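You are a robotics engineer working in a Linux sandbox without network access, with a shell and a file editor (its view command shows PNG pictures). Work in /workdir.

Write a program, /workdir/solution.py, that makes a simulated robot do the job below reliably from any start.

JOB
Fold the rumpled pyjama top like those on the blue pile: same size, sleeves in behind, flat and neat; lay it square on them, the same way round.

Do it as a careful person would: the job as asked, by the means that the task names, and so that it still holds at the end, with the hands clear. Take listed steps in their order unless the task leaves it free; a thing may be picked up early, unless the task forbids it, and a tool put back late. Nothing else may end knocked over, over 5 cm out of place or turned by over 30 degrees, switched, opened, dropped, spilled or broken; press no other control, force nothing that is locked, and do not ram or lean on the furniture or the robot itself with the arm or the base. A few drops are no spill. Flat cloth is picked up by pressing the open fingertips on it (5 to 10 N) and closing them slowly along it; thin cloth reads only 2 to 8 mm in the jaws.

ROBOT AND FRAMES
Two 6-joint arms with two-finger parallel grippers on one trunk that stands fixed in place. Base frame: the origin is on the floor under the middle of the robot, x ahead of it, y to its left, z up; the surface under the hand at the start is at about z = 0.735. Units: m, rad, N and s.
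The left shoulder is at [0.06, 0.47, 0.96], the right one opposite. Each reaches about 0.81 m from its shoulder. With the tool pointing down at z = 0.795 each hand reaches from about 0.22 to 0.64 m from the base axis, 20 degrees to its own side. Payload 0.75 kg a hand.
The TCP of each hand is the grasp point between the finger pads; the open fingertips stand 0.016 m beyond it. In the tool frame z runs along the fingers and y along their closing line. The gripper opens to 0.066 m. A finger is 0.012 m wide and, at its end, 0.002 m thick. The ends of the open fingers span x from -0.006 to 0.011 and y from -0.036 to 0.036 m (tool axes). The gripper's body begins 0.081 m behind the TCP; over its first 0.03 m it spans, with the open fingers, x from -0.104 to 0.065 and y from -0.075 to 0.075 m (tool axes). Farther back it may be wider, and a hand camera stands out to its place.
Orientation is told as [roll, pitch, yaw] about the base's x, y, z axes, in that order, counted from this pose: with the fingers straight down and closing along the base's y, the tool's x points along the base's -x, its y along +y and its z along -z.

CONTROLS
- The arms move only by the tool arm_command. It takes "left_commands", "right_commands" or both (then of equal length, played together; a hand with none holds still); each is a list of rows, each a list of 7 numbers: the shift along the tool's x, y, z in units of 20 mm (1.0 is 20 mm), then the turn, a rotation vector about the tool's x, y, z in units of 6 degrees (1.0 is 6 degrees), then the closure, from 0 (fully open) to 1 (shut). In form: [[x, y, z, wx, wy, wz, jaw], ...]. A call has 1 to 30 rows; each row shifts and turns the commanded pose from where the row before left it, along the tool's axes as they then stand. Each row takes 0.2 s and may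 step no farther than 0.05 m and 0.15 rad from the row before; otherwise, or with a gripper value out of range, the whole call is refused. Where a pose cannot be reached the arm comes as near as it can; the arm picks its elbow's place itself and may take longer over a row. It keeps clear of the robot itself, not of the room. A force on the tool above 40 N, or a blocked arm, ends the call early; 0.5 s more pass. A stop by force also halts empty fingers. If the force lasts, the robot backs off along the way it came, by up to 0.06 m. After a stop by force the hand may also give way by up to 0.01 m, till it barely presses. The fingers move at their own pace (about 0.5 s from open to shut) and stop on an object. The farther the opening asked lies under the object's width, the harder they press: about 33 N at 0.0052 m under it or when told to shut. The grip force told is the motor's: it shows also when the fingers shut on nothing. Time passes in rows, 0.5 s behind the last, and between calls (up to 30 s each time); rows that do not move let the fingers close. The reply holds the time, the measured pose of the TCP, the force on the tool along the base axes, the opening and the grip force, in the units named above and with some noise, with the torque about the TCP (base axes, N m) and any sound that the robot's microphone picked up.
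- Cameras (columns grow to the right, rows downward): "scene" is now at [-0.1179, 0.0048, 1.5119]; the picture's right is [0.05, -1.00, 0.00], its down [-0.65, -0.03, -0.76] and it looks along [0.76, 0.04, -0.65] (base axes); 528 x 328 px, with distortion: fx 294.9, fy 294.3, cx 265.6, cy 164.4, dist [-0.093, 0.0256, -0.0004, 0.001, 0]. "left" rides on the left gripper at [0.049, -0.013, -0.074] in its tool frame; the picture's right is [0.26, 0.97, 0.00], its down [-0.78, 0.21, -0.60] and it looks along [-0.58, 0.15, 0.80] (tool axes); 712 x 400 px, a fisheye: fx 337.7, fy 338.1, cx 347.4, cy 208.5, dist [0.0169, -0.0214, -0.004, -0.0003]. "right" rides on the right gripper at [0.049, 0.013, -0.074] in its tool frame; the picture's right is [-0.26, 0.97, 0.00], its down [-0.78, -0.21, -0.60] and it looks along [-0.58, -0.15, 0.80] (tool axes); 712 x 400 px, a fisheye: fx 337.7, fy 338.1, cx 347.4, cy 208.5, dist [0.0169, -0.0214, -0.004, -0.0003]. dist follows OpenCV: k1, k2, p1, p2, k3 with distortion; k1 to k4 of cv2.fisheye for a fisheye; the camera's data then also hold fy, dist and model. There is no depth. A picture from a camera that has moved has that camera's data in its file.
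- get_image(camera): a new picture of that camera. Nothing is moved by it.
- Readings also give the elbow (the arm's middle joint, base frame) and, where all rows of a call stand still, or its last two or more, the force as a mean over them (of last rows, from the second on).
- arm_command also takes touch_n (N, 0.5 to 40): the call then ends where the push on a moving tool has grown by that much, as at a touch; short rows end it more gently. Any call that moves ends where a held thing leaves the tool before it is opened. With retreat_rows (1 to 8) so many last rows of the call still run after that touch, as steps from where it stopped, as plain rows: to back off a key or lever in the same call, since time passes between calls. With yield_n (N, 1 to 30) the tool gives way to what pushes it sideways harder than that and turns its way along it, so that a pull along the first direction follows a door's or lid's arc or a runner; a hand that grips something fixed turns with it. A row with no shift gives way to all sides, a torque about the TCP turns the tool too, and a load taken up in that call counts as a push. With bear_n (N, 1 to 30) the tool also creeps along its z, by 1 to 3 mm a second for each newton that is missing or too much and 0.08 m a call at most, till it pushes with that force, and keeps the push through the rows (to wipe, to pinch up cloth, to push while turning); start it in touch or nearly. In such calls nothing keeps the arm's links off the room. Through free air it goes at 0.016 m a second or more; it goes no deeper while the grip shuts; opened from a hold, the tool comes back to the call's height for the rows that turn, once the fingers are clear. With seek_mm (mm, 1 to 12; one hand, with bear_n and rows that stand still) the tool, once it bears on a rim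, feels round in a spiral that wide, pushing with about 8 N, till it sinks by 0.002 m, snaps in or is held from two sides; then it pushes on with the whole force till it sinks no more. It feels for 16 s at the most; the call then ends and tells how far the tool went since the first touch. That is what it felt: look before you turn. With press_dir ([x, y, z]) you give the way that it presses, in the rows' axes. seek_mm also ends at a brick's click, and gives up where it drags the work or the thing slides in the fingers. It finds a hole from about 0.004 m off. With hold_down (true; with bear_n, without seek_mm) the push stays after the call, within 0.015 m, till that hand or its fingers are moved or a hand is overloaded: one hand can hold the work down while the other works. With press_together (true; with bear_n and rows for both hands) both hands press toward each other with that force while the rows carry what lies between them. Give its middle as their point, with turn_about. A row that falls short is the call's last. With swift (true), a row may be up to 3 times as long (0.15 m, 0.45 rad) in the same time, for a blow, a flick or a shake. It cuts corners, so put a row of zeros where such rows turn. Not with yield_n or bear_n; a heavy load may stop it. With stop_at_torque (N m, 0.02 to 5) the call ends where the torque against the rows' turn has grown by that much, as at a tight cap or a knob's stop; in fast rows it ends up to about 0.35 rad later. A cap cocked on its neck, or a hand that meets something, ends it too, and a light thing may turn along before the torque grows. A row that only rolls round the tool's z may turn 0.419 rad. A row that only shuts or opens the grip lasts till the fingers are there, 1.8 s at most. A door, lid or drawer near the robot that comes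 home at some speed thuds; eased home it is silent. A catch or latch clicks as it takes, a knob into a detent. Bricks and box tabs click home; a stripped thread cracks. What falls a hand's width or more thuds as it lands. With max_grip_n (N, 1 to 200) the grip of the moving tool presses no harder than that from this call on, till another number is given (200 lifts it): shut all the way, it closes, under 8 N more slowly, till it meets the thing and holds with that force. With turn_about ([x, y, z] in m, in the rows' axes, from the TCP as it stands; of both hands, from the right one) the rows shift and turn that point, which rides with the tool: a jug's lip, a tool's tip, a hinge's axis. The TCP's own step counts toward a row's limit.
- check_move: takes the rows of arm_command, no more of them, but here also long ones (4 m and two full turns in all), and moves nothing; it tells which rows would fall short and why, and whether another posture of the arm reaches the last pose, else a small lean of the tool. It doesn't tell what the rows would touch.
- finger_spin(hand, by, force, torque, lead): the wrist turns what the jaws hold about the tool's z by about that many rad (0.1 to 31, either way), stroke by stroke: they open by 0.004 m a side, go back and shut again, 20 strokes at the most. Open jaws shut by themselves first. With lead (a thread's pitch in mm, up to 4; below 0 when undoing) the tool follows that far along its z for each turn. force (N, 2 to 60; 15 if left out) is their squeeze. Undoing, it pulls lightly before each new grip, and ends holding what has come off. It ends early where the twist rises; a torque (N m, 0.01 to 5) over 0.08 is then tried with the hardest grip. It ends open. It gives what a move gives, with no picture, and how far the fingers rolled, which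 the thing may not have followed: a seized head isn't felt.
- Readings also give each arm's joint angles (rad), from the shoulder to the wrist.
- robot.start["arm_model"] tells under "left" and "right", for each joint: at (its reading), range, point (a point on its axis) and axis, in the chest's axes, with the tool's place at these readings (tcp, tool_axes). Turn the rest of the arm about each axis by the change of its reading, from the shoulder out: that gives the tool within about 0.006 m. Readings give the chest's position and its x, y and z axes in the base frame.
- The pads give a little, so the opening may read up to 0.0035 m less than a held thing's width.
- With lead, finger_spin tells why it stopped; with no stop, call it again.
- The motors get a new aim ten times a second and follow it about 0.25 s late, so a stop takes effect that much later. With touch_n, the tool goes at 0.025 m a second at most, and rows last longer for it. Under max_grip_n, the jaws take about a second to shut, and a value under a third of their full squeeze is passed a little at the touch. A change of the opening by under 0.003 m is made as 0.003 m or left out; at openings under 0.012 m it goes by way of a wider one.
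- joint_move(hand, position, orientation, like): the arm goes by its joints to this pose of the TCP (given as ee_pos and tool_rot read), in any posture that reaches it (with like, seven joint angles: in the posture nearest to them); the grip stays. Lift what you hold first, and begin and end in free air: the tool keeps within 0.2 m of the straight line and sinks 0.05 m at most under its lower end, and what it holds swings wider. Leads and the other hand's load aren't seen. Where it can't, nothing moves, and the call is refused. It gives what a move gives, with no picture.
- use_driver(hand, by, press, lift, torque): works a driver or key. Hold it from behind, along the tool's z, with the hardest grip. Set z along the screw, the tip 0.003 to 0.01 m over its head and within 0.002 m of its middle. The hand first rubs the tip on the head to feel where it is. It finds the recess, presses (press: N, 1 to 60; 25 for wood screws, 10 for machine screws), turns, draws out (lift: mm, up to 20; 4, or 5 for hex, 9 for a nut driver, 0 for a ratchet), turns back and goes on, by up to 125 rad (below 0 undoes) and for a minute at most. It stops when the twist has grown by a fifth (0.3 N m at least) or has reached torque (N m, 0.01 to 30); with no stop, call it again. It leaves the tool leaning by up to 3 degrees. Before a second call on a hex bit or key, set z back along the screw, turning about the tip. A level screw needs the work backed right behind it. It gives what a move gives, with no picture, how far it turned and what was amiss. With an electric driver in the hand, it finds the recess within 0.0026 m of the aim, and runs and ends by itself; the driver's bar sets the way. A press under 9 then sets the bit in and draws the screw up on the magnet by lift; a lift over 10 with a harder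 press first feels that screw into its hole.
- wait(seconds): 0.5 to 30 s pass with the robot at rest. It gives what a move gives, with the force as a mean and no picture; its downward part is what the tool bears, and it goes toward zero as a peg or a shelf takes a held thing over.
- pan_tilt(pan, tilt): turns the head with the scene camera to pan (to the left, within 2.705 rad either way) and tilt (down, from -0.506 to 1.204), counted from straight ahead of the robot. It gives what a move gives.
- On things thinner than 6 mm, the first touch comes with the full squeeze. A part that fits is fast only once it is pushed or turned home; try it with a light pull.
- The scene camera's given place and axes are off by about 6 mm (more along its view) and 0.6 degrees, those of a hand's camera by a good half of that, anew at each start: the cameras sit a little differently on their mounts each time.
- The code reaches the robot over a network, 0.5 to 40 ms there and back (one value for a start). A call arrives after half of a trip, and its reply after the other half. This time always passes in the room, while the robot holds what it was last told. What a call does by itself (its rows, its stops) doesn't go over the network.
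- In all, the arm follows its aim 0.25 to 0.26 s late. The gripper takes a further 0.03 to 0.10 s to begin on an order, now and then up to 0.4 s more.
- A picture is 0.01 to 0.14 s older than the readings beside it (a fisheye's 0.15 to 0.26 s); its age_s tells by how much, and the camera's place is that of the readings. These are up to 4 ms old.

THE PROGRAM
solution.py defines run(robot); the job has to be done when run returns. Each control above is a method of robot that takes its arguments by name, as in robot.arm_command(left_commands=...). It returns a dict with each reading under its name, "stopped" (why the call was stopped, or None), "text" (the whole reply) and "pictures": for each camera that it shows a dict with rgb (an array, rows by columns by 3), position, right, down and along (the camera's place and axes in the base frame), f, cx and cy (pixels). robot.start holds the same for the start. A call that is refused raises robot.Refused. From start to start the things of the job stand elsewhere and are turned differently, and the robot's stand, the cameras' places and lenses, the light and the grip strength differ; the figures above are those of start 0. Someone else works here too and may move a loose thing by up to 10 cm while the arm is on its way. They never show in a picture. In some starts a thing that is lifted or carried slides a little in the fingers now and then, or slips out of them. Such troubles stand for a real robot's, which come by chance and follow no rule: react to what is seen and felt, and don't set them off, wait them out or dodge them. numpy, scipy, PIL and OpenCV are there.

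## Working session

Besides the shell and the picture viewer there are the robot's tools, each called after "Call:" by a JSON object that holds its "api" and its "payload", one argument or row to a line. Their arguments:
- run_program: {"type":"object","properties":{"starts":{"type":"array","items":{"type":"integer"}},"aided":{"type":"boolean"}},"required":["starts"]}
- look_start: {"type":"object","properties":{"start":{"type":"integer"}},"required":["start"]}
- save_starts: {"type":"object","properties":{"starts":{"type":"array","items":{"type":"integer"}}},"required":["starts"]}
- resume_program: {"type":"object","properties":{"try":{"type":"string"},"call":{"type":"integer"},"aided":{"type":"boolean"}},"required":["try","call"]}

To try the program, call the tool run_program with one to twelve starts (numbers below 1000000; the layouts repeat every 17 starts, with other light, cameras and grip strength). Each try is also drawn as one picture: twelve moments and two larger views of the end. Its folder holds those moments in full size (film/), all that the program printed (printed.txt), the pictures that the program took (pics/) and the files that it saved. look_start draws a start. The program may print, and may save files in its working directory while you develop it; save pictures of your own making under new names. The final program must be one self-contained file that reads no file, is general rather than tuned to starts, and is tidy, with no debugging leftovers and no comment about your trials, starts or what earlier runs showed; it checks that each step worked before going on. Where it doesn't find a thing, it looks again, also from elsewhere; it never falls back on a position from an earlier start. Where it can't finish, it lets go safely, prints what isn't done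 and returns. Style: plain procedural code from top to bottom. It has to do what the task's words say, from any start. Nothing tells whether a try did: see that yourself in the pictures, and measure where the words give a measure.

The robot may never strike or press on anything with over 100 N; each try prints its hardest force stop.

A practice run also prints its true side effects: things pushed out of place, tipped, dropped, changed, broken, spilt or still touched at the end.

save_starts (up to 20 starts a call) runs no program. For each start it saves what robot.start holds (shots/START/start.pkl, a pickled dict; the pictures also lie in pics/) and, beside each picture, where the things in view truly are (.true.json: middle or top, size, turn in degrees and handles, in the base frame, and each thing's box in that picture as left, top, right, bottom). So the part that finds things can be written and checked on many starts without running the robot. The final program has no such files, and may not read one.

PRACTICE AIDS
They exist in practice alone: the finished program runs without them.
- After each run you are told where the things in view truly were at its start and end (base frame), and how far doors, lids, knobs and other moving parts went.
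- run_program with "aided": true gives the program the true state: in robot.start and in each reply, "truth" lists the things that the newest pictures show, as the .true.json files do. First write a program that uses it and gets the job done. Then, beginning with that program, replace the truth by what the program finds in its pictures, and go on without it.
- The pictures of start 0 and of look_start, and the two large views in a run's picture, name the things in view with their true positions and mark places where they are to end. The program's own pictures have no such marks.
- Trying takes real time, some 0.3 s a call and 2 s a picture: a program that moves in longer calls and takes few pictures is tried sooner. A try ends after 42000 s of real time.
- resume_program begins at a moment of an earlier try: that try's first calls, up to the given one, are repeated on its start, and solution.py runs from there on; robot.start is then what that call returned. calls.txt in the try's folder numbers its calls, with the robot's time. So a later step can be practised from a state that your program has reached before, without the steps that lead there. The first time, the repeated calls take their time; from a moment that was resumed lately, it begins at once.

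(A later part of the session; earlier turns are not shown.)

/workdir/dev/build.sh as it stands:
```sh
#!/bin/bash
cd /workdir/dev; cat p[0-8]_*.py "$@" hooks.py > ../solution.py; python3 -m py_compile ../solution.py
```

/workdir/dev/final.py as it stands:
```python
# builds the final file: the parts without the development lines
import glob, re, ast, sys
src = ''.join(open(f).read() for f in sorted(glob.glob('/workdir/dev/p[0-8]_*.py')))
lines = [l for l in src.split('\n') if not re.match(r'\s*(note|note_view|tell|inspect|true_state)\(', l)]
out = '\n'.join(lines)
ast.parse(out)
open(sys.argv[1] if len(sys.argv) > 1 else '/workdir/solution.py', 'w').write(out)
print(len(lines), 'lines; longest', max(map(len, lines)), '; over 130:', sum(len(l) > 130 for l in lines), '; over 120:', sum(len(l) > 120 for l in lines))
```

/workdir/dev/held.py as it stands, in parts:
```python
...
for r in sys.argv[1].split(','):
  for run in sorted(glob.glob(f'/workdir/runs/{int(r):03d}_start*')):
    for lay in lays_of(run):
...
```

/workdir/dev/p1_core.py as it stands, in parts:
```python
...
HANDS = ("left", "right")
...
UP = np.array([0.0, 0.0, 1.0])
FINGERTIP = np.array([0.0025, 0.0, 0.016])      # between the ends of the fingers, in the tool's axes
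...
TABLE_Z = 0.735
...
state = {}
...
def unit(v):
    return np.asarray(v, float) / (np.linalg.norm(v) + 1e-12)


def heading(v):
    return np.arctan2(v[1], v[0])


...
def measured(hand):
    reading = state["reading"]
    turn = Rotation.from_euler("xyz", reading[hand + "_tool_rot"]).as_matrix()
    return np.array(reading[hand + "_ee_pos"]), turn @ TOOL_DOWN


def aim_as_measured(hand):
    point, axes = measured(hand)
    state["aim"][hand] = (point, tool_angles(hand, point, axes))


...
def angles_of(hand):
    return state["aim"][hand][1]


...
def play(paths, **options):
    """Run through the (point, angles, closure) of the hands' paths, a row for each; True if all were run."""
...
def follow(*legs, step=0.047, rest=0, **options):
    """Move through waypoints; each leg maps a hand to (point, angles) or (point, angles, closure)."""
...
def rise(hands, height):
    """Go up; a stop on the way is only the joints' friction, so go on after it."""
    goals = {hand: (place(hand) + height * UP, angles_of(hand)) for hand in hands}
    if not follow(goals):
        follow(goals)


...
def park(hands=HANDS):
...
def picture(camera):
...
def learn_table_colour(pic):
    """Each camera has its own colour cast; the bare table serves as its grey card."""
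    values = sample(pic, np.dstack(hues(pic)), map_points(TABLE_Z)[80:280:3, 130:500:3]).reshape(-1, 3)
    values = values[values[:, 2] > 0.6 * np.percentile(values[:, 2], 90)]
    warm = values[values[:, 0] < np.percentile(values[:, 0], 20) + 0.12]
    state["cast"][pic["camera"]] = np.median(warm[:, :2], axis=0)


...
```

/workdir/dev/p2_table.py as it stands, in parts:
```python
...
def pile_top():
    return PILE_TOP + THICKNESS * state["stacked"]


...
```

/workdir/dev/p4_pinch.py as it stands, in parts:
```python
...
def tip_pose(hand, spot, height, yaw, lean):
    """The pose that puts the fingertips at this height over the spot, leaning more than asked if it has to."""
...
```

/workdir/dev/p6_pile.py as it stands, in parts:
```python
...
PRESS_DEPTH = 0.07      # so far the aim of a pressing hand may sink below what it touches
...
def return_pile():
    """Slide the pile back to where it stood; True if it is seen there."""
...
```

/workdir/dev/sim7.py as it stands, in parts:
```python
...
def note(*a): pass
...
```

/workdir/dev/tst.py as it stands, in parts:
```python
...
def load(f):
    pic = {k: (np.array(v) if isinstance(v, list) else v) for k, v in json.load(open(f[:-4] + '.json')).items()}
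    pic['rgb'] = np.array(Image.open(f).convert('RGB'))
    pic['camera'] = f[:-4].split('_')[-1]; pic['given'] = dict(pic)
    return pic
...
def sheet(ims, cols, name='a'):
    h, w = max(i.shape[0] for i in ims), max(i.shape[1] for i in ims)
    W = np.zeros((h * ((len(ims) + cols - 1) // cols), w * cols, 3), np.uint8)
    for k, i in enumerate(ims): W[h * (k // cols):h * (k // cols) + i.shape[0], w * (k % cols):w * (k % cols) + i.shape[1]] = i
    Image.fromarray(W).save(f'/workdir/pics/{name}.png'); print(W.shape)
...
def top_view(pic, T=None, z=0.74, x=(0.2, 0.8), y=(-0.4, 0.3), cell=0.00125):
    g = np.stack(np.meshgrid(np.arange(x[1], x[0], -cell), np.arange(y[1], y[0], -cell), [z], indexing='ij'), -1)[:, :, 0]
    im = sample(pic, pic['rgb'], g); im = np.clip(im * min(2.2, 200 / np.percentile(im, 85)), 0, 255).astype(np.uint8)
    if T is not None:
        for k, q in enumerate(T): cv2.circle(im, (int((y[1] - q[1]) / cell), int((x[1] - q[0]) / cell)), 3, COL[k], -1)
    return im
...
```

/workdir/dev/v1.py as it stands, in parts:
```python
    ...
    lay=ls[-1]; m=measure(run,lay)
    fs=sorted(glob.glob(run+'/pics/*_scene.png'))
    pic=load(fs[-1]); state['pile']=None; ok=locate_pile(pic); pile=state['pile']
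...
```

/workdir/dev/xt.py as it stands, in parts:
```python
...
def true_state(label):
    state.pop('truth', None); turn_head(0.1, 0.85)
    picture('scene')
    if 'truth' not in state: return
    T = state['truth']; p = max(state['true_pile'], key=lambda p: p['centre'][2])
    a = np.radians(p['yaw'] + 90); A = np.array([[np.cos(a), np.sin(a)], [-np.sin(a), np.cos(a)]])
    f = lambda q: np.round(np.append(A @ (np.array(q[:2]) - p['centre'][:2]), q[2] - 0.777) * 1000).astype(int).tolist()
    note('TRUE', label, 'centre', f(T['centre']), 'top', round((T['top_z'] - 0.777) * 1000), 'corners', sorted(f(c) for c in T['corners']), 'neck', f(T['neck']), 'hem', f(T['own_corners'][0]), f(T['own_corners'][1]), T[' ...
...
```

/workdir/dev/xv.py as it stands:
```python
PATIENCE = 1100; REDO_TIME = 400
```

```bash
cd /workdir/dev; cat > x18.py <<'E'


WAITS, FORCE, PACE = 5, 14.0, 0.02
def run(robot):
    state.update(mount=np.zeros(6))
    state.update(robot=robot, reading=robot.start, aim={}, ways={h: np.full(2, -1.0) for h in HANDS}, jaw={h: 0.0 for h in HANDS},
                 cast={}, edge=0.25, sightings=[], stacked=True, pile=None, head=(0.1, 0.85))
    for h in HANDS: aim_as_measured(h)
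    learn_table_colour(picture('scene')); picture('left')
    true_state('laid')
    hand, top = 'left', pile_top()
    p, axes = measured(hand)
    spot = (p + axes @ FINGERTIP)[:2]; yaw = heading(-axes[:, 0])
    goal = np.array([0.521, 0.419]); turn = -0.257 - 0.06
    way = goal - spot + 0.016 * unit(goal - spot); turn += 0.1 * np.tanh(turn / 0.1)
    note('at', p, spot, yaw, angles_of(hand))
    def pose(share, height):
        point, angles = tip_pose(hand, spot + share * way, top - TABLE_Z - PRESS_DEPTH, yaw + share * turn, (0.0, 0.0))
        return point + (PRESS_DEPTH + height) * UP, angles, 0.0
    state['aim'][hand] = pose(0.0, 0.012)[:2]
    count = int(max(np.linalg.norm(way) / PACE, abs(turn) / 0.09)) + 1
    shares = np.append(np.zeros(WAITS), np.linspace(0, 1, min(count + 1, 30 - WAITS)))
    play({hand: [pose(share, 0.012) for share in shares]}, bear_n=FORCE)
    picture('left')
    rise([hand], 0.11); picture('left')
    park()
    true_state('end')
E
./build.sh xt.py xv.py x18.py
```

```text
(no output)
```

Call:
{"api": "resume_program", "payload": {
  "try": "053_start196",
  "call": 140,
  "aided": true
}}

```text
start 196: the program ran to its end; ended at 244 s after 9 calls; force stops 0; side effects: none; picture: runs/054_start196/film.png
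truly, at the start (base frame, m): rumpled pyjama top middle [0.492, -0.029, 0.757], its own corners (two of the hem, then the upper outer ends) [[0.437, -0.039, 0.738], [0.498, -0.025, 0.737], [0.509, -0.098, 0.736], [0.478, 0.093, 0.737]], the middle of its top edge [0.545, -0.007, 0.737], 22% lying open; slatted drainer middle [0.32, -0.355, 0.744], turned 0.0 degrees; folded pyjama top middle [0.516, 0.431, 0.766], turned -103.0 degrees
truly, at the end (base frame, m): rumpled pyjama top middle [0.512, 0.417, 0.789], its own corners (two of the hem, then the upper outer ends) [[0.594, 0.438, 0.782], [0.602, 0.374, 0.787], [0.543, 0.464, 0.781], [0.514, 0.357, 0.791]], the middle of its top edge [0.616, 0.384, 0.784], 27% lying open; pink soap middle [0.32, -0.47, 0.747], turned 0.0 degrees; soap dish middle [0.32, -0.595, 0.75], turned 0.0 degrees; slatted drainer middle [0.32, -0.355, 0.744], turned 0.0 degrees; soap lid middle [0.32, -0.72, 0.759], turned 0.0 degrees; folded pyjama top middle [0.523, 0.414, 0.766], turned -105.0 degrees; folded pyjama top middle [0.533, 0.414, 0.745], turned -107.0 degrees
```

```bash
cd /workdir/dev; cut -c1-250 ../runs/054_start196/log.txt; cat > v3.py <<'E'
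from tst import *
ims=[]
for r in sys.argv[1:]:
    run=glob.glob(f'/workdir/runs/{int(r):03d}_start*')[0]
    fs=sorted(glob.glob(run+'/pics/*_left.png'))[-3:]
    for f in fs: ims.append(cv2.resize(load(f)['rgb'][:,86:626],(486,360)))
    f=sorted(glob.glob(run+'/pics/*_scene.png'))[-1]; c=[0.52,0.41]
    im=top_view(load(f),None,0.79,(c[0]-0.18,c[0]+0.18),(c[1]-0.18,c[1]+0.18),0.001).copy(); cv2.putText(im,r,(3,12),0,0.45,(200,0,0)); ims.append(im)
sheet(ims,4)
E
python3 v3.py 54
```

```text
 235.2  1459   #1 pic ['169_scene'] [[0.452, 0.144, 0.782], [0.483, 0.089, 0.787], [0.394, 0.147, 0.781], [0.408, 0.038, 0.791]] [0.492, 0.102, 0.785] 0.26 pile (0.395, 0.095, 0.766, 8.0) (0.406, 0.105, 0.745, 5.0)
 235.2  1460   #2 pic ['170_left'] [[0.452, 0.144, 0.782], [0.483, 0.089, 0.787], [0.394, 0.147, 0.781], [0.408, 0.038, 0.791]] [0.492, 0.102, 0.785] 0.26
 235.2  1461   #3 pic ['171_scene'] [[0.452, 0.144, 0.782], [0.483, 0.089, 0.787], [0.394, 0.147, 0.781], [0.408, 0.038, 0.791]] [0.492, 0.102, 0.785] 0.26 pile (0.395, 0.095, 0.766, 8.0) (0.406, 0.105, 0.745, 5.0)
 235.2  1461 TRUE laid centre [-11, 0, 12] top 37 corners [[-105, -94, 10], [-98, 94, 4], [88, -85, 12], [90, 84, 5]] neck [97, -7, 8] hem [63, 41, 5] [86, -18, 10] 0.26
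 235.2  1461 at [0.396 0.104 0.818] [0.394 0.104] -0.20800000000000002 [-0.012 -0.002  0.62 ]
 240.7  1545   #4 24  l[0.532 0.416 0.8  ] e[  3. -16. -18.] F[-14.  -6.  17.] w66.0 q4=0.0
 240.7  1546   #5 pic ['173_left'] [[0.596, 0.432, 0.781], [0.604, 0.369, 0.787], [0.545, 0.457, 0.779], [0.517, 0.352, 0.789]] [0.618, 0.378, 0.785] 0.26
 242.1  1563   #6 4  l[0.533 0.428 0.901] e[ 4. -4. -9.] F[ 0. -0. -6.] w65.7 q4=0.0
 242.1  1564   #7 pic ['175_left'] [[0.594, 0.438, 0.782], [0.602, 0.374, 0.787], [0.543, 0.464, 0.781], [0.514, 0.357, 0.791]] [0.616, 0.384, 0.784] 0.27
 244.5  1566   #8 9  l[0.245 0.495 1.02 ] e[  5.  -5. -10.] F[ 9. -1.  3.] w65.7 q4=-0.0 r[ 0.238 -0.5    1.035] e[-2. -0.  5.] F[ 6. -1.  0.] w64.6 q4=-0.0
 244.5  1566   #9 pic ['177_scene'] [[0.594, 0.438, 0.782], [0.602, 0.374, 0.787], [0.543, 0.464, 0.781], [0.514, 0.357, 0.791]] [0.616, 0.384, 0.784] 0.27 pile (0.523, 0.414, 0.766, -15.0) (0.533, 0.414, 0.745, -17.0)
 244.5  1566 TRUE end centre [-11, 0, 12] top 37 corners [[-103, -94, 11], [-100, 93, 5], [88, -85, 12], [90, 85, 4]] neck [98, -5, 7] hem [62, 42, 5] [87, -18, 10] 0.27
(360, 1944, 3)
```

View /workdir/pics/a.png

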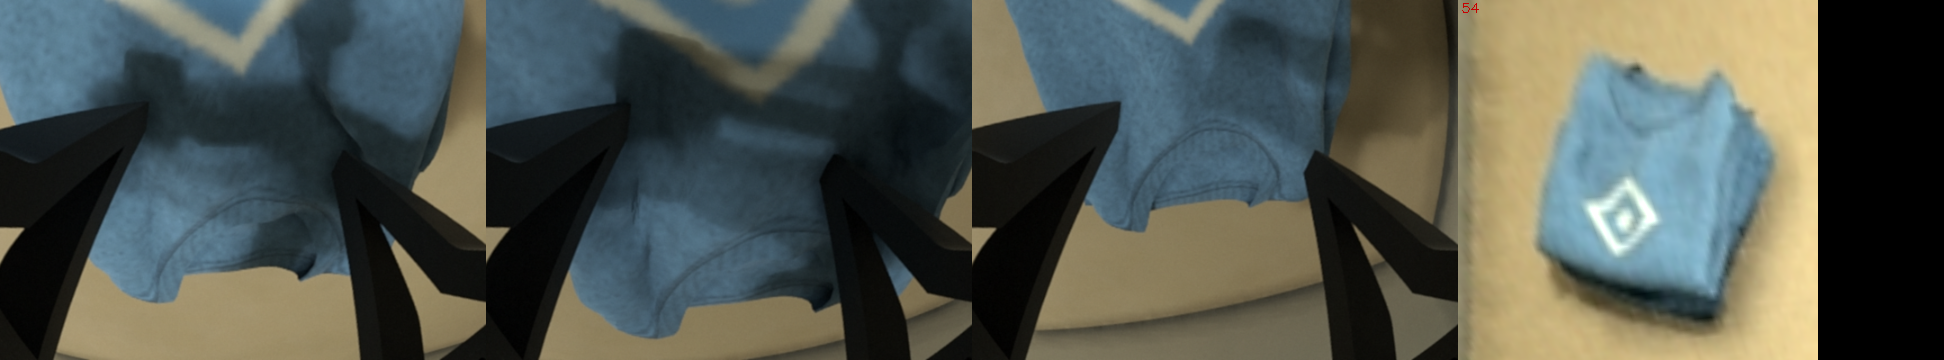

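```bash
cd /workdir/dev; sed -i 's/turn = -0.257 - 0.06/turn = -0.394/' x18.py; python3 - <<'E'
s=open('x18.py').read()
s=s.replace("""    picture('left')
    rise([hand], 0.11); picture('left')
""","""    rise([hand], 0.11)
""")
open('x18.py','w').write(s)
E
./build.sh xt.py xv.py x18.py; cat > v1.py <<'E'
from tst import *
a=sorted(glob.glob('/workdir/runs/053_start196/pics/*_scene.png'))[-2]; b='/workdir/runs/054_start196/pics/171_scene.png'
ims=[cv2.resize(load(f)['rgb'][60:260,130:400],None,fx=3,fy=3) for f in (a,b)]
ims+=[cv2.resize(load(sorted(glob.glob(f'/workdir/runs/{r}_start196/pics/*_scene.png'))[-1])['rgb'][60:260,30:300],None,fx=3,fy=3) for r in ('053','054')]
sheet(ims,2)
E
python3 v1.py
```

```text
(1200, 1620, 3)
```

View /workdir/pics/a.png

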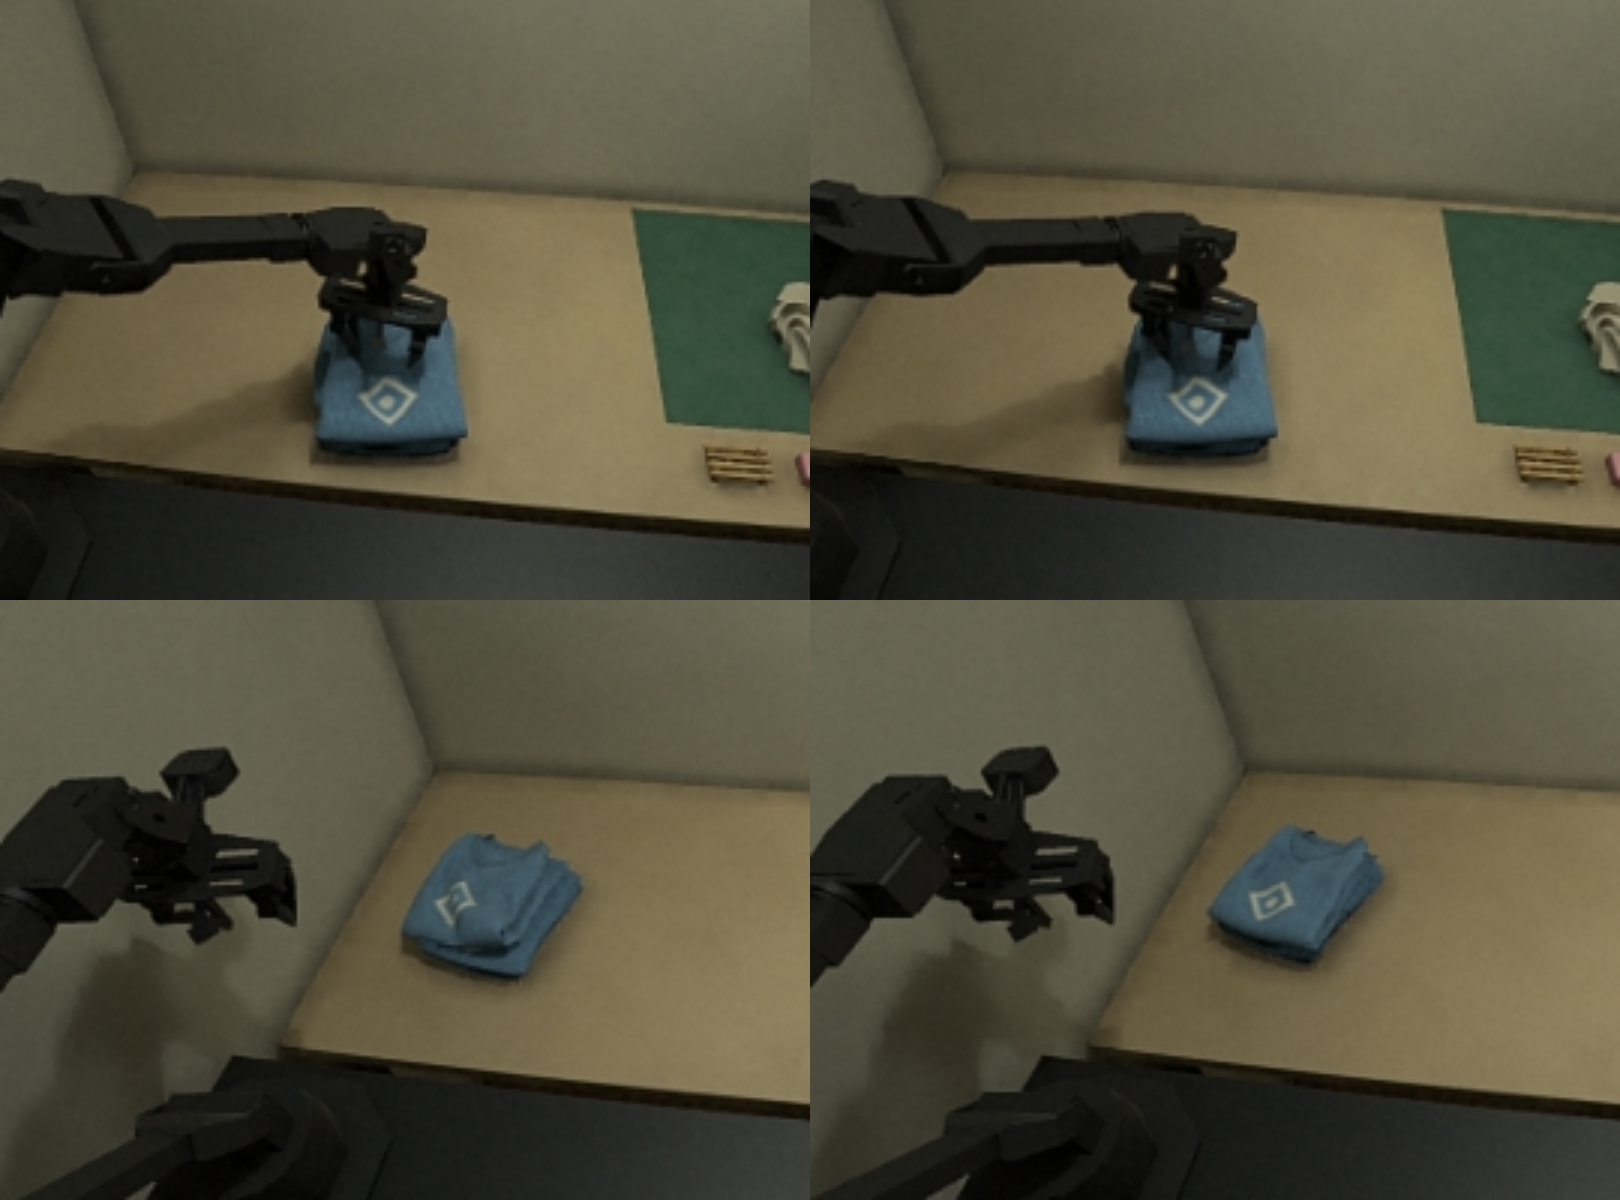

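Call:
{"api": "resume_program", "payload": {
  "try": "053_start196",
  "call": 140,
  "aided": true
}}

```text
start 196: the program ran to its end; ended at 244 s after 7 calls; force stops 0; side effects: none; picture: runs/055_start196/film.png
truly, at the start (base frame, m): rumpled pyjama top middle [0.492, -0.029, 0.757], its own corners (two of the hem, then the upper outer ends) [[0.437, -0.039, 0.738], [0.498, -0.025, 0.737], [0.509, -0.098, 0.736], [0.478, 0.093, 0.737]], the middle of its top edge [0.545, -0.007, 0.737], 22% lying open; slatted drainer middle [0.32, -0.355, 0.744], turned 0.0 degrees; folded pyjama top middle [0.516, 0.431, 0.766], turned -103.0 degrees
truly, at the end (base frame, m): rumpled pyjama top middle [0.511, 0.415, 0.789], its own corners (two of the hem, then the upper outer ends) [[0.595, 0.431, 0.782], [0.597, 0.367, 0.787], [0.544, 0.46, 0.781], [0.51, 0.355, 0.791]], the middle of its top edge [0.613, 0.376, 0.783], 27% lying open; pink soap middle [0.32, -0.47, 0.747], turned 0.0 degrees; soap dish middle [0.32, -0.595, 0.75], turned 0.0 degrees; slatted drainer middle [0.32, -0.355, 0.744], turned 0.0 degrees; soap lid middle [0.32, -0.72, 0.759], turned 0.0 degrees; folded pyjama top middle [0.521, 0.411, 0.766], turned -108.0 degrees; folded pyjama top middle [0.53, 0.414, 0.745], turned -111.0 degrees
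```

```bash
cd /workdir/dev; grep -v " pic " ../runs/055_start196/log.txt | cut -c1-250
```

```text
 235.2     3 TRUE laid centre [-11, 0, 12] top 37 corners [[-105, -94, 10], [-98, 94, 4], [88, -85, 12], [90, 84, 5]] neck [97, -7, 8] hem [63, 41, 5] [86, -18, 10] 0.26
 235.2     3 at [0.396 0.104 0.818] [0.394 0.104] -0.20800000000000002 [-0.012 -0.002  0.62 ]
 240.7   102   #4 24  l[0.531 0.414 0.8  ] e[  2. -18. -18.] F[-14.  -6.  17.] w66.0 q4=0.0
 242.0   120   #5 4  l[0.532 0.428 0.901] e[ 3. -4. -9.] F[ 2. -1. -7.] w65.7 q4=0.0
 244.4   122   #6 9  l[0.245 0.496 1.02 ] e[  5.  -4. -10.] F[9. 0. 4.] w65.7 q4=-0.0 r[ 0.238 -0.5    1.034] e[-2. -0.  4.] F[ 5.  0. -2.] w64.6 q4=0.0
 244.4   122 TRUE end centre [-11, 1, 12] top 37 corners [[-104, -92, 13], [-98, 95, 5], [87, -86, 12], [91, 85, 4]] neck [98, -5, 6] hem [64, 42, 5] [86, -18, 10] 0.27
```

```bash
cd /workdir/dev; grep -n "^def slide(" -A26 ../runs/053_start196/solution.py; sed -i 's/^WAITS, FORCE, PACE = .*/WAITS, FORCE, PACE = 2, 14.0, 0.02/' x18.py; ./build.sh xt.py xv.py x18.py; ls ../runs | tail -3
```

```text
1328:def slide(hand, box, top, goal):
1329-    """Press the open fingertips on the middle of a flat thing and move it over the table.
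1330-
1331-    Returns roughly where it got to, or None if it no longer lay where it was seen."""
1332-    spot, turn = box["centre"], wrap(goal["angle"] - box["angle"])
1333-    way = goal["centre"] - spot + 0.016 * unit(goal["centre"] - spot)       # the hand and the thing lag behind
1334-    turn += 0.1 * np.tanh(turn / 0.1)
1335-    yaw = (arm_heading(hand, spot) + arm_heading(hand, spot + way) - turn) / 2
1336-
1337-    def pose(share, height):
1338-        point, angles = tip_pose(hand, spot + share * way, top - TABLE_Z - PRESS_DEPTH, yaw + share * turn, (0.0, 0.0))
1339-        return point + (PRESS_DEPTH + height) * UP, angles, 0.0
1340-    follow({hand: pose(0.0, 0.1)}, {hand: pose(0.0, 0.012)})
1341-    reached = None
1342-    if still_there(box, top):
1343-        count = int(max(np.linalg.norm(way) / 0.02, abs(turn) / 0.09)) + 1
1344-        shares = np.append(np.zeros(5), np.linspace(0, 1, min(count + 1, 25)))
1345-        play({hand: [pose(share, 0.012) for share in shares]}, bear_n=14.0)
1346-        share = np.clip((measured(hand)[0][:2] - spot) @ way / (way @ way), 0, 1)
1347-        reached = {"centre": spot + share * way, "angle": box["angle"] + share * turn}
1348-    rise([hand], 0.11)
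1349-    return reached
1350-
1351-
1352-def slide_pile(goal):
1353-    reached = slide("left", state["pile"], pile_top(), goal)
1354-    if reached:
053_start211
054_start196
055_start196
```

Call:
{"api": "resume_program", "payload": {
  "try": "053_start196",
  "call": 140,
  "aided": true
}}

```text
start 196: the program ran to its end; ended at 244 s after 7 calls; force stops 0; side effects: none; picture: runs/056_start196/film.png
truly, at the start (base frame, m): rumpled pyjama top middle [0.492, -0.029, 0.757], its own corners (two of the hem, then the upper outer ends) [[0.437, -0.039, 0.738], [0.498, -0.025, 0.737], [0.509, -0.098, 0.736], [0.478, 0.093, 0.737]], the middle of its top edge [0.545, -0.007, 0.737], 22% lying open; slatted drainer middle [0.32, -0.355, 0.744], turned 0.0 degrees; folded pyjama top middle [0.516, 0.431, 0.766], turned -103.0 degrees
truly, at the end (base frame, m): rumpled pyjama top middle [0.51, 0.414, 0.789], its own corners (two of the hem, then the upper outer ends) [[0.593, 0.429, 0.782], [0.596, 0.365, 0.787], [0.541, 0.453, 0.781], [0.51, 0.353, 0.791]], the middle of its top edge [0.612, 0.375, 0.782], 26% lying open; pink soap middle [0.32, -0.47, 0.747], turned 0.0 degrees; soap dish middle [0.32, -0.595, 0.75], turned 0.0 degrees; slatted drainer middle [0.32, -0.355, 0.744], turned 0.0 degrees; soap lid middle [0.32, -0.72, 0.759], turned 0.0 degrees; folded pyjama top middle [0.519, 0.409, 0.766], turned -108.0 degrees; folded pyjama top middle [0.529, 0.411, 0.745], turned -111.0 degrees
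```

```bash
cd /workdir/dev; r=$(ls ../runs | tail -1); grep -v " pic " ../runs/$r/log.txt | cut -c1-250; cat > v3.py <<'E'
from tst import *
ims=[]
for r in sys.argv[2:]:
    run=glob.glob(f'/workdir/runs/{int(r):03d}_start{sys.argv[1]}')[0]
    f=sorted(glob.glob(run+'/pics/*_scene.png'))[-1]; c=[0.52,0.41]
    im=top_view(load(f),None,0.79,(c[0]-0.18,c[0]+0.18),(c[1]-0.18,c[1]+0.18),0.001).copy(); cv2.putText(im,r,(3,12),0,0.45,(200,0,0)); ims.append(im)
sheet(ims,4)
E
python3 v3.py 196 53 54 55 ${r:0:3}
```

```text
 235.2     3 TRUE laid centre [-11, 0, 12] top 37 corners [[-105, -94, 10], [-98, 94, 4], [88, -85, 12], [90, 84, 5]] neck [97, -7, 8] hem [63, 41, 5] [86, -18, 10] 0.26
 235.2     3 at [0.396 0.104 0.818] [0.394 0.104] -0.20800000000000002 [-0.012 -0.002  0.62 ]
 240.3    72   #4 21  l[0.531 0.414 0.8  ] e[  2. -18. -18.] F[-14.  -6.  17.] w66.0 q4=0.0
 241.7    89   #5 4  l[0.532 0.428 0.901] e[ 3. -4. -9.] F[ 1. -1. -7.] w65.7 q4=0.0
 244.0    91   #6 9  l[0.245 0.495 1.02 ] e[  5.  -5. -10.] F[9. 2. 4.] w65.7 q4=-0.0 r[ 0.238 -0.5    1.034] e[-2. -0.  4.] F[ 5. -0. -2.] w64.6 q4=0.0
 244.0    92 TRUE end centre [-10, 2, 12] top 38 corners [[-102, -91, 15], [-98, 94, 4], [88, -85, 12], [91, 86, 4]] neck [99, -4, 5] hem [64, 42, 5] [87, -18, 10] 0.26
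(360, 1440, 3)
```

View /workdir/pics/a.png

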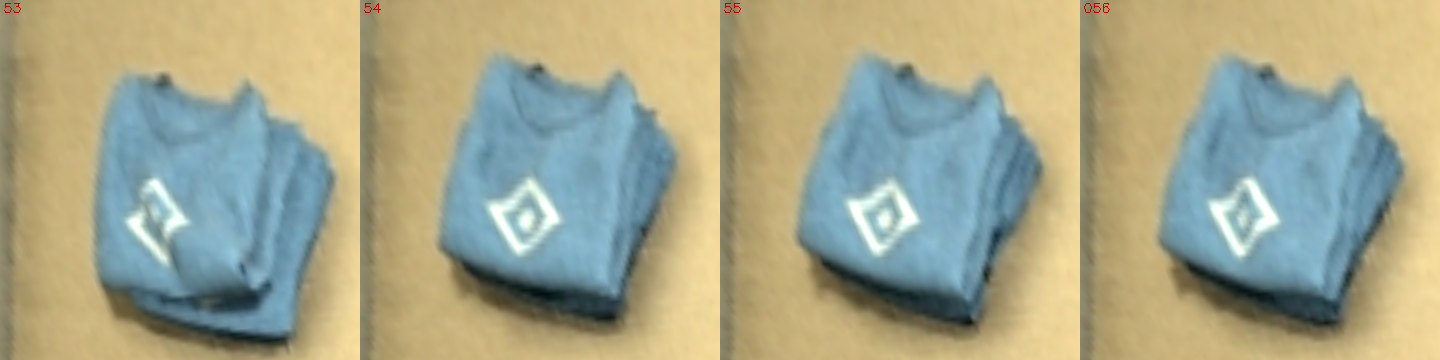

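```bash
cd /workdir/dev; cat > x19.py <<'E'


def run(robot):
    state.update(mount=np.zeros(6))
    state.update(robot=robot, reading=robot.start, aim={}, ways={h: np.full(2, -1.0) for h in HANDS}, jaw={h: 0.0 for h in HANDS},
                 cast={}, edge=0.25, sightings=[], stacked=True, pile=None, head=(0.1, 0.85), home=None)
    for h in HANDS: aim_as_measured(h)
    learn_table_colour(picture('scene'))
    hand, top = 'left', pile_top()
    spot, yaw = np.array([0.394, 0.1]), -0.208
    def pose(height):
        point, angles = tip_pose(hand, spot, top - TABLE_Z - PRESS_DEPTH, yaw, (0.0, 0.0))
        return point + (PRESS_DEPTH + height) * UP, angles, 0.0
    for rows in (1, 3, 6, 6):
        rise([hand], 0.11); park()
        follow({hand: pose(0.1)}, {hand: pose(0.012)}); picture('scene')
        play({hand: [pose(0.012)] * rows}, bear_n=14.0)
        note(state['reading']['text'][:60])
    rise([hand], 0.11); park()
    true_state('pressed')
    global rows_for
    old = rows_for
    def rows_for(paths, pressing):
        r = old(paths, pressing)
        if pressing: note(state['ways'], '\n', np.array(r['left']), r['left'][0], r['left'][1])
        return r
    state['home'] = {'centre': np.array([0.515, 0.419]), 'angle': -0.257}
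    return_pile()
    true_state('end')
E
./build.sh xt.py xv.py x19.py
```

```text
(no output)
```

Call:
{"api": "resume_program", "payload": {
  "try": "053_start196",
  "call": 140,
  "aided": true
}}

```text
start 196: the program ran to its end; ended at 288 s after 32 calls; force stops 0; side effects: none; picture: runs/057_start196/film.png
truly, at the start (base frame, m): rumpled pyjama top middle [0.492, -0.029, 0.757], its own corners (two of the hem, then the upper outer ends) [[0.437, -0.039, 0.738], [0.498, -0.025, 0.737], [0.509, -0.098, 0.736], [0.478, 0.093, 0.737]], the middle of its top edge [0.545, -0.007, 0.737], 22% lying open; slatted drainer middle [0.32, -0.355, 0.744], turned 0.0 degrees; folded pyjama top middle [0.516, 0.431, 0.766], turned -103.0 degrees
truly, at the end (base frame, m): rumpled pyjama top middle [0.5, 0.432, 0.789], its own corners (two of the hem, then the upper outer ends) [[0.584, 0.451, 0.782], [0.586, 0.385, 0.787], [0.533, 0.478, 0.781], [0.5, 0.37, 0.79]], the middle of its top edge [0.602, 0.394, 0.783], 26% lying open; pink soap middle [0.32, -0.47, 0.747], turned 0.0 degrees; soap dish middle [0.32, -0.595, 0.75], turned 0.0 degrees; slatted drainer middle [0.32, -0.355, 0.744], turned 0.0 degrees; soap lid middle [0.32, -0.72, 0.759], turned 0.0 degrees; folded pyjama top middle [0.51, 0.429, 0.766], turned -107.0 degrees; folded pyjama top middle [0.52, 0.431, 0.745], turned -110.0 degrees
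```

```bash
cd /workdir/dev; r=$(ls ../runs | tail -1); grep -v " pic " ../runs/$r/log.txt | cut -c1-250; python3 v3.py 196 53 55 56 ${r:0:3}
```

```text
 236.6    12   #2 4  l[0.398 0.101 0.931] e[ 1. -3.  3.] F[ 1.  0. -7.] w65.7 q4=0.0
 239.4    14   #3 11  l[0.242 0.497 1.027] e[ 2. -3. -3.] F[9. 0. 4.] w65.7 q4=0.0 r[ 0.238 -0.5    1.033] e[-2. -0.  3.] F[6. 1. 0.] w64.6 q4=-0.0
 242.6    17   #4 13  l[0.395 0.104 0.818] e[-1.  5.  0.] F[ 1. -1.  4.] w65.7 q4=0.0
 243.3    25   #6 1  l[0.395 0.104 0.812] e[-1.  5. -6.] F[ 1. -1.  5.] w65.7 q4=0.0
 243.3    25 t: 243.3
left_ee_pos: [0.3954, 0.1041, 0.8119]
left_tool_rot
 244.7    36   #7 4  l[0.398 0.102 0.923] e[2. 2. 1.] F[ 1. -0. -7.] w65.7 q4=0.0
 247.4    37   #8 11  l[0.239 0.502 1.031] e[-1.  2.  1.] F[9. 0. 4.] w65.7 q4=0.0 r[ 0.242 -0.499  1.033] e[2. 1. 3.] F[-7.  3. -7.] w64.6 q4=-0.0
 250.6    41   #9 13  l[0.397 0.102 0.817] e[ 1.  3. -1.] F[ 2. -1.  3.] w65.7 q4=0.0
 251.7    56   #11 3  l[0.398 0.101 0.803] e[  2.   1. -15.] F[ 2. -0.  9.] w65.5 q4=0.0
 251.7    56 t: 251.7
left_ee_pos: [0.3983, 0.1005, 0.8031]
left_tool_rot
 253.1    72   #12 4  l[0.402 0.096 0.911] e[ 6. -3. -2.] F[ 0. -0. -7.] w65.7 q4=0.0
 255.8    74   #13 11  l[0.239 0.495 1.028] e[-1. -5. -2.] F[8. 1. 1.] w65.7 q4=-0.0 r[ 0.239 -0.5    1.027] e[-1. -0. -3.] F[6. 1. 4.] w64.6 q4=0.0
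 259.0    78   #14 13  l[0.396 0.107 0.815] e[-1.  7. -3.] F[ 1. -1.  4.] w65.7 q4=0.0
 260.8   112   #16 6  l[0.398 0.104 0.8  ] e[  2.   5. -18.] F[-1.  3. 18.] w64.9 q4=0.0
 260.8   112 t: 260.8
left_ee_pos: [0.3981, 0.1045, 0.8004]
left_tool_rot
 262.1   130   #17 4  l[0.399 0.102 0.901] e[ 2.  3. -9.] F[-0. -0. -6.] w65.7 q4=0.0
 264.9   132   #18 11  l[0.242 0.504 1.021] e[ 2.  4. -9.] F[ 8. -0. -0.] w65.7 q4=0.0 r[ 0.239 -0.501  1.033] e[-1. -1.  3.] F[ 2. -2. -5.] w64.6 q4=0.0
 268.0   136   #19 13  l[0.394 0.103 0.815] e[-2.  4. -3.] F[ 2. -2.  4.] w65.7 q4=0.0
 269.8   162   #21 6  l[0.395 0.101 0.8  ] e[ -1.   2. -18.] F[-0.  2. 20.] w65.1 q4=0.0
 269.8   162 t: 269.8
left_ee_pos: [0.3953, 0.101, 0.8004]
left_tool_rot:
 271.1   175   #22 4  l[0.396 0.1   0.9  ] e[ -0.   1. -10.] F[ 0.  1. -7.] w65.7 q4=0.0
 273.9   176   #23 11  l[0.24 0.5  1.02] e[  0.  -0. -10.] F[ 7.  0. -1.] w65.7 q4=-0.0 r[ 0.242 -0.499  1.029] e[ 2.  1. -1.] F[-2.  2.  4.] w64.6 q4=0.0
 273.9   177 TRUE pressed centre [-11, -1, 12] top 36 corners [[-105, -94, 9], [-98, 94, 5], [88, -86, 12], [91, 84, 5]] neck [98, -7, 8] hem [63, 41, 5] [86, -19, 10] 0.27
 273.9   177 pile {'score': np.float32(1.1449285), 'centre': array([0.405, 0.09 ]), 'angle': np.float64(0.17453292519943275)}
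 273.9   178 fine {'score': np.float32(1.1449285), 'centre': array([0.404, 0.088]), 'angle': np.float64(0.10708166675586465), 'size': array([0.213, 0.178])}
 277.9   180   #26 14  l[0.403 0.09  0.819] e[-4.  2.  1.] F[ 2. -2.  5.] w65.7 q4=0.0
 277.9   181 bare 0 1129
 277.9   181 {'left': array([-1., -1.]), 'right': array([-1.   , -0.402])} 
 [[ 0.     0.     0.     0.     0.     0.     0.   ]
 [ 0.     0.     0.     0.     0.     0.     0.   ]
 [ 0.     0.     0.     0.     0.     0.     0.   ]
 [ 0.     0.     0.     0.     0.     0.     0.   ]
 [ 0.     0.     0.     0.     0.     0.     0.   ]
 [ 0.     0.     0.     0.     0.     0.     0.   ]
 [-0.093  0.952  0.009 -0.001  0.003  0.235  0.   ]
 [-0.069  0.953  0.008 -0.     0.003  0.235  0.   ]
 [-0.046  0.954  0.008  0.     0.003  0.235  0.   ]
 [-0.022  0.955  0.007  0.     0.003  0.236  0.   ]
 [ 0.001  0.955  0.006  0.001  0.003  0.236  0.   ]
 [ 0.024  0.954  0.006  0.001  0.002  0.236  0.   ]
 [ 0.048  0.953  0.005  0.002  0.002  0.236  0.   ]
 [ 0.071  0.951  0.004  0.002  0.002  0.236  0.   ]
 [ 0.094  0.949  0.004  0.002  0.001  0.237  0.   ]
 [ 0.117  0.946  0.003  0.002  0.001  0.237  0.   ]
 [ 0.14   0.943  0.002  0.002  0.001  0.237  0.   ]
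 [ 0.163  0.939  0.001  0.002  0.     0.237  0.   ]
 [ 0.186  0.935  0.001  0.002 -0.     0.237  0.   ]
 [ 0.209  0.93  -0.     0.002 -0.001  0.237  0.   ]
 [ 0.232  0.925 -0.001  0.002 -0.001  0.237  0.   ]
 [ 0.254  0.919 -0.002  0.002 -0.001  0.236  0.   ]
 [ 0.277  0.912 -0.002  0.002 -0.002  0.236  0.   ]
 [ 0.299  0.906 -0.003  0.001 -0.002  0.236  0.   ]
 [ 0.321  0.898 -0.004  0.001 -0.002  0.236  0.   ]] [0.0, 0.0, 0.0, 0.0, 0.0, 0.0, 0.0] [0.0, 0.0, 0.0, 0.0, 0.0, 0.0, 0.0]
 283.6   246   #28 25  l[0.519 0.42  0.801] e[ -3. -12. -17.] F[-14.  -7.  18.] w66.0 q4=0.0
 284.9   261   #29 4  l[0.522 0.432 0.902] e[ 0. -0. -8.] F[ 1. -1. -6.] w65.7 q4=0.0
 284.9   261 < slide (left, {score:1.145, centre:[0.404 0.088], angle:0.107, size:[0.213 0.178]}, 0.790, {centre:[0.515 0.419], angle:-0.257}) -> {centre:[0.516 0.421], angle:-0.339}
 287.2   262   #30 9  l[0.236 0.5   1.021] e[-4.  0. -9.] F[10.  0.  3.] w65.7 q4=0.0 r[ 0.239 -0.5    1.029] e[-1.  0. -1.] F[8. 2. 5.] w64.6 q4=-0.0
 287.2   263 pile {'score': np.float32(1.1713133), 'centre': array([0.519, 0.419]), 'angle': np.float64(-0.4441642511132322)}
 287.2   263 fine {'score': np.float32(1.1713133), 'centre': array([0.523, 0.421]), 'angle': np.float64(-0.39639040111654206), 'size': array([0.209, 0.179])}
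 287.2   263 < return_pile () -> True
 287.2   264 TRUE end centre [-10, 0, 12] top 36 corners [[-104, -93, 10], [-99, 94, 5], [86, -87, 11], [92, 87, 4]] neck [98, -7, 6] hem [64, 43, 5] [86, -20, 10] 0.26
(360, 1440, 3)
```

View /workdir/pics/a.png

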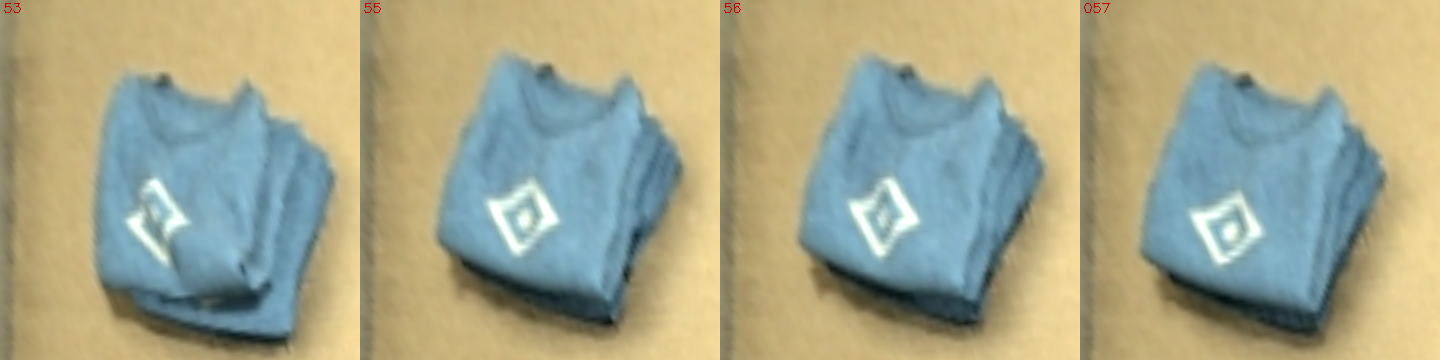

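```bash
cd /workdir/dev; cat > x18.py <<'E'


WAITS, FORCE, PACE = 5, 14.0, 0.02
def run(robot):
    state.update(mount=np.zeros(6))
    state.update(robot=robot, reading=robot.start, aim={}, ways={h: np.full(2, -1.0) for h in HANDS}, jaw={h: 0.0 for h in HANDS},
                 cast={}, edge=0.25, sightings=[], stacked=True, pile=None, head=(0.1, 0.85))
    for h in HANDS: aim_as_measured(h)
    hand, top = 'left', pile_top()
    p, axes = measured(hand)
    spot = np.array([0.395, 0.1]); yaw = heading(-axes[:, 0])
    goal = np.array([0.511, 0.426]); turn = -0.36
    way = goal - spot + 0.016 * unit(goal - spot); turn += 0.1 * np.tanh(turn / 0.1)
    note('at', p, spot, yaw, angles_of(hand))
    def pose(share, height):
        point, angles = tip_pose(hand, spot + share * way, top - TABLE_Z - PRESS_DEPTH, yaw + share * turn, (0.0, 0.0))
        return point + (PRESS_DEPTH + height) * UP, angles, 0.0
    state['aim'][hand] = pose(0.0, 0.012)[:2]
    count = int(max(np.linalg.norm(way) / PACE, abs(turn) / 0.09)) + 1
    shares = np.append(np.zeros(WAITS), np.linspace(0, 1, min(count + 1, 30 - WAITS)))
    play({hand: [pose(share, 0.012) for share in shares]}, bear_n=FORCE)
    note(state['reading']['text'])
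    rise([hand], 0.11)
    park()
    picture('scene')
E
./build.sh xt.py xv.py x18.py; diff <(cat p[0-8]_*.py) old/v22/final.py.txt | grep '^>' | head
```

```text
(no output)
```

Call:
{"api": "resume_program", "payload": {
  "try": "053_start196",
  "call": 140,
  "aided": false
}}

```text
start 196: the program ran to its end; ended at 245 s after 4 calls; force stops 0; side effects: none; picture: runs/058_start196/film.png
truly, at the start (base frame, m): rumpled pyjama top middle [0.492, -0.029, 0.757], its own corners (two of the hem, then the upper outer ends) [[0.437, -0.039, 0.738], [0.498, -0.025, 0.737], [0.509, -0.098, 0.736], [0.478, 0.093, 0.737]], the middle of its top edge [0.545, -0.007, 0.737], 22% lying open; slatted drainer middle [0.32, -0.355, 0.744], turned 0.0 degrees; folded pyjama top middle [0.516, 0.431, 0.766], turned -103.0 degrees
truly, at the end (base frame, m): rumpled pyjama top middle [0.498, 0.417, 0.788], its own corners (two of the hem, then the upper outer ends) [[0.584, 0.442, 0.782], [0.585, 0.371, 0.787], [0.525, 0.463, 0.781], [0.502, 0.359, 0.791]], the middle of its top edge [0.602, 0.386, 0.78], 26% lying open; pink soap middle [0.32, -0.47, 0.747], turned 0.0 degrees; soap dish middle [0.32, -0.595, 0.75], turned 0.0 degrees; slatted drainer middle [0.32, -0.355, 0.744], turned 0.0 degrees; soap lid middle [0.32, -0.72, 0.759], turned 0.0 degrees; folded pyjama top middle [0.497, 0.395, 0.766], turned -103.0 degrees; folded pyjama top middle [0.506, 0.393, 0.745], turned -106.0 degrees
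```

```bash
cd /workdir/dev; r=$(ls ../runs | tail -1); grep -v " pic " ../runs/$r/log.txt | cut -c1-250; tail -8 ../runs/$r/calls.txt; python3 v3.py 196 53 55 56 ${r:0:3}
```

```text
 235.2     0 at [0.396 0.104 0.818] [0.395 0.1  ] -0.20800000000000002 [-0.012 -0.002  0.62 ]
 240.8    96   #1 25  l[0.519 0.427 0.8  ] e[  1. -13. -18.] F[-12.  -6.  17.] w66.0 q4=0.0
 240.8    96 t: 240.8
left_ee_pos: [0.5193, 0.427, 0.8001]
left_tool_rot: [-0.005, -0.021, -0.672]
left_contact_force: [-11.5, -5.9, 17.3]
left_wrist_torque: [-0.45, -0.04, 0.09]
left_width: 0.066
left_finger_force: 0.4
left_joint angles: [0.087, 0.588, 0.0, 1.613, 0.019, 0.927, -0.597]
left_elbow: [0.2751, 0.4509, 1.1771]
right_ee_pos: [0.2414, -0.4989, 1.0274]
right_tool_rot: [-0.003, -0.29, -0.165]
right_contact_force: [4.6, 1.1, 5.5]
right_wrist_torque: [-0.01, 0.33, -0.07]
right_width: 0.0646
right_finger_force: 0.1
right_joint angles: [-0.152, -0.798, 0.0, 2.347, -0.007, 1.304, 0.012]
right_elbow: [-0.1111, -0.444, 1.2119]
left joints allow a turn about the tool's z of: [2.443, -3.665]
chest position: [-0.0002, -0.0004, 0.96]
chest axes: [[1.0, 0.0, 0.0003], [0.0, 1.0, 0.0004], [-0.0003, -0.0004, 1.0]]
head pan, tilt: [0.101, 0.852]
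 242.1   114   #2 4  l[0.52  0.44  0.903] e[ 2.  0. -7.] F[ 0. -0. -7.] w65.7 q4=0.0
 244.5   116   #3 9  l[0.244 0.5   1.021] e[ 4.  0. -9.] F[ 9. -0.  3.] w65.7 q4=0.0 r[ 0.238 -0.5    1.034] e[-2.  0.  4.] F[ 6. -3.  1.] w64.6 q4=-0.0
137 231.5 s get_image
138 231.7 s get_image
139 235.2 s arm_command
140 235.2 s get_image
141 240.8 s arm_command
142 242.1 s arm_command
143 244.5 s arm_command
144 244.5 s get_image
(360, 1440, 3)
```

View /workdir/pics/a.png

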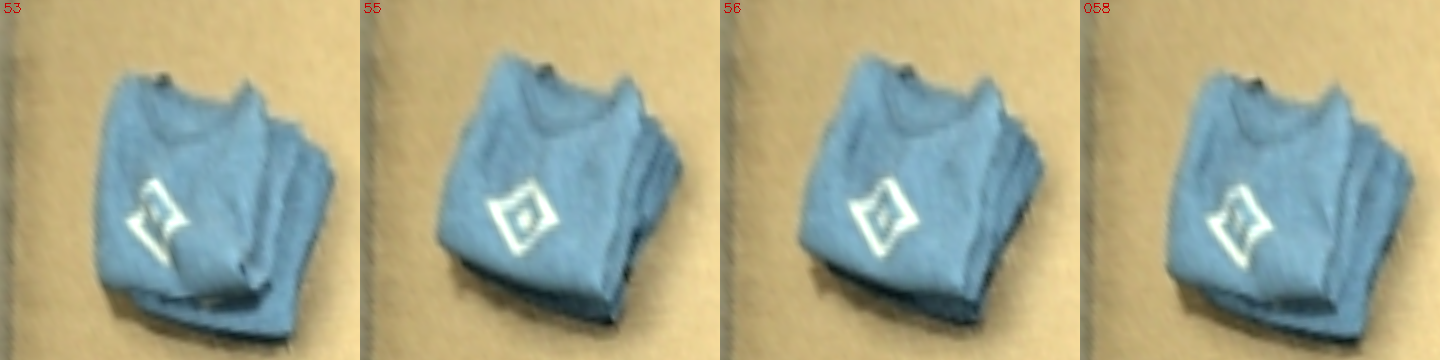

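```bash
cd /workdir/dev; sed 's/for share in shares\]/for share in shares[:6]]/; s/^    park()$//; s/^    rise(\[hand\], 0.11)//' x18.py > x19.py; ./build.sh xt.py xv.py x19.py
```

```text
(no output)
```

Call:
{"api": "resume_program", "payload": {
  "try": "053_start196",
  "call": 140,
  "aided": false
}}

```text
start 196: the program ran to its end; ended at 237 s after 2 calls; force stops 0; side effects: pj pile was pushed out of place; pj top is still touched; picture: runs/059_start196/film.png
truly, at the start (base frame, m): rumpled pyjama top middle [0.492, -0.029, 0.757], its own corners (two of the hem, then the upper outer ends) [[0.437, -0.039, 0.738], [0.498, -0.025, 0.737], [0.509, -0.098, 0.736], [0.478, 0.093, 0.737]], the middle of its top edge [0.545, -0.007, 0.737], 22% lying open; slatted drainer middle [0.32, -0.355, 0.744], turned 0.0 degrees; folded pyjama top middle [0.516, 0.431, 0.766], turned -103.0 degrees
truly, at the end (base frame, m): rumpled pyjama top middle [0.385, 0.093, 0.788], its own corners (two of the hem, then the upper outer ends) [[0.452, 0.144, 0.781], [0.483, 0.088, 0.787], [0.395, 0.147, 0.779], [0.409, 0.038, 0.789]], the middle of its top edge [0.493, 0.102, 0.785], 26% lying open; folded pyjama top middle [0.395, 0.095, 0.766], turned -82.0 degrees; folded pyjama top middle [0.406, 0.105, 0.745], turned -85.0 degrees; pink soap middle [0.32, -0.47, 0.747], turned 0.0 degrees; soap dish middle [0.32, -0.595, 0.75], turned 0.0 degrees; slatted drainer middle [0.32, -0.355, 0.744], turned 0.0 degrees; soap lid middle [0.32, -0.72, 0.759], turned 0.0 degrees
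```

```bash
cd /workdir/dev; r=$(ls ../runs | tail -1); grep " #" ../runs/$r/log.txt | cut -c1-250; sed -i 's/^WAITS, FORCE, PACE = .*/WAITS, FORCE, PACE = 10, 14.0, 0.02/' x18.py; ./build.sh xt.py xv.py x18.py
```

```text
 237.0    25   #1 6  l[0.398 0.101 0.801] e[  1.   2. -17.] F[-2.  5. 18.] w65.0 q4=0.0
 237.0    26   #2 pic ['171_scene'] pile
```

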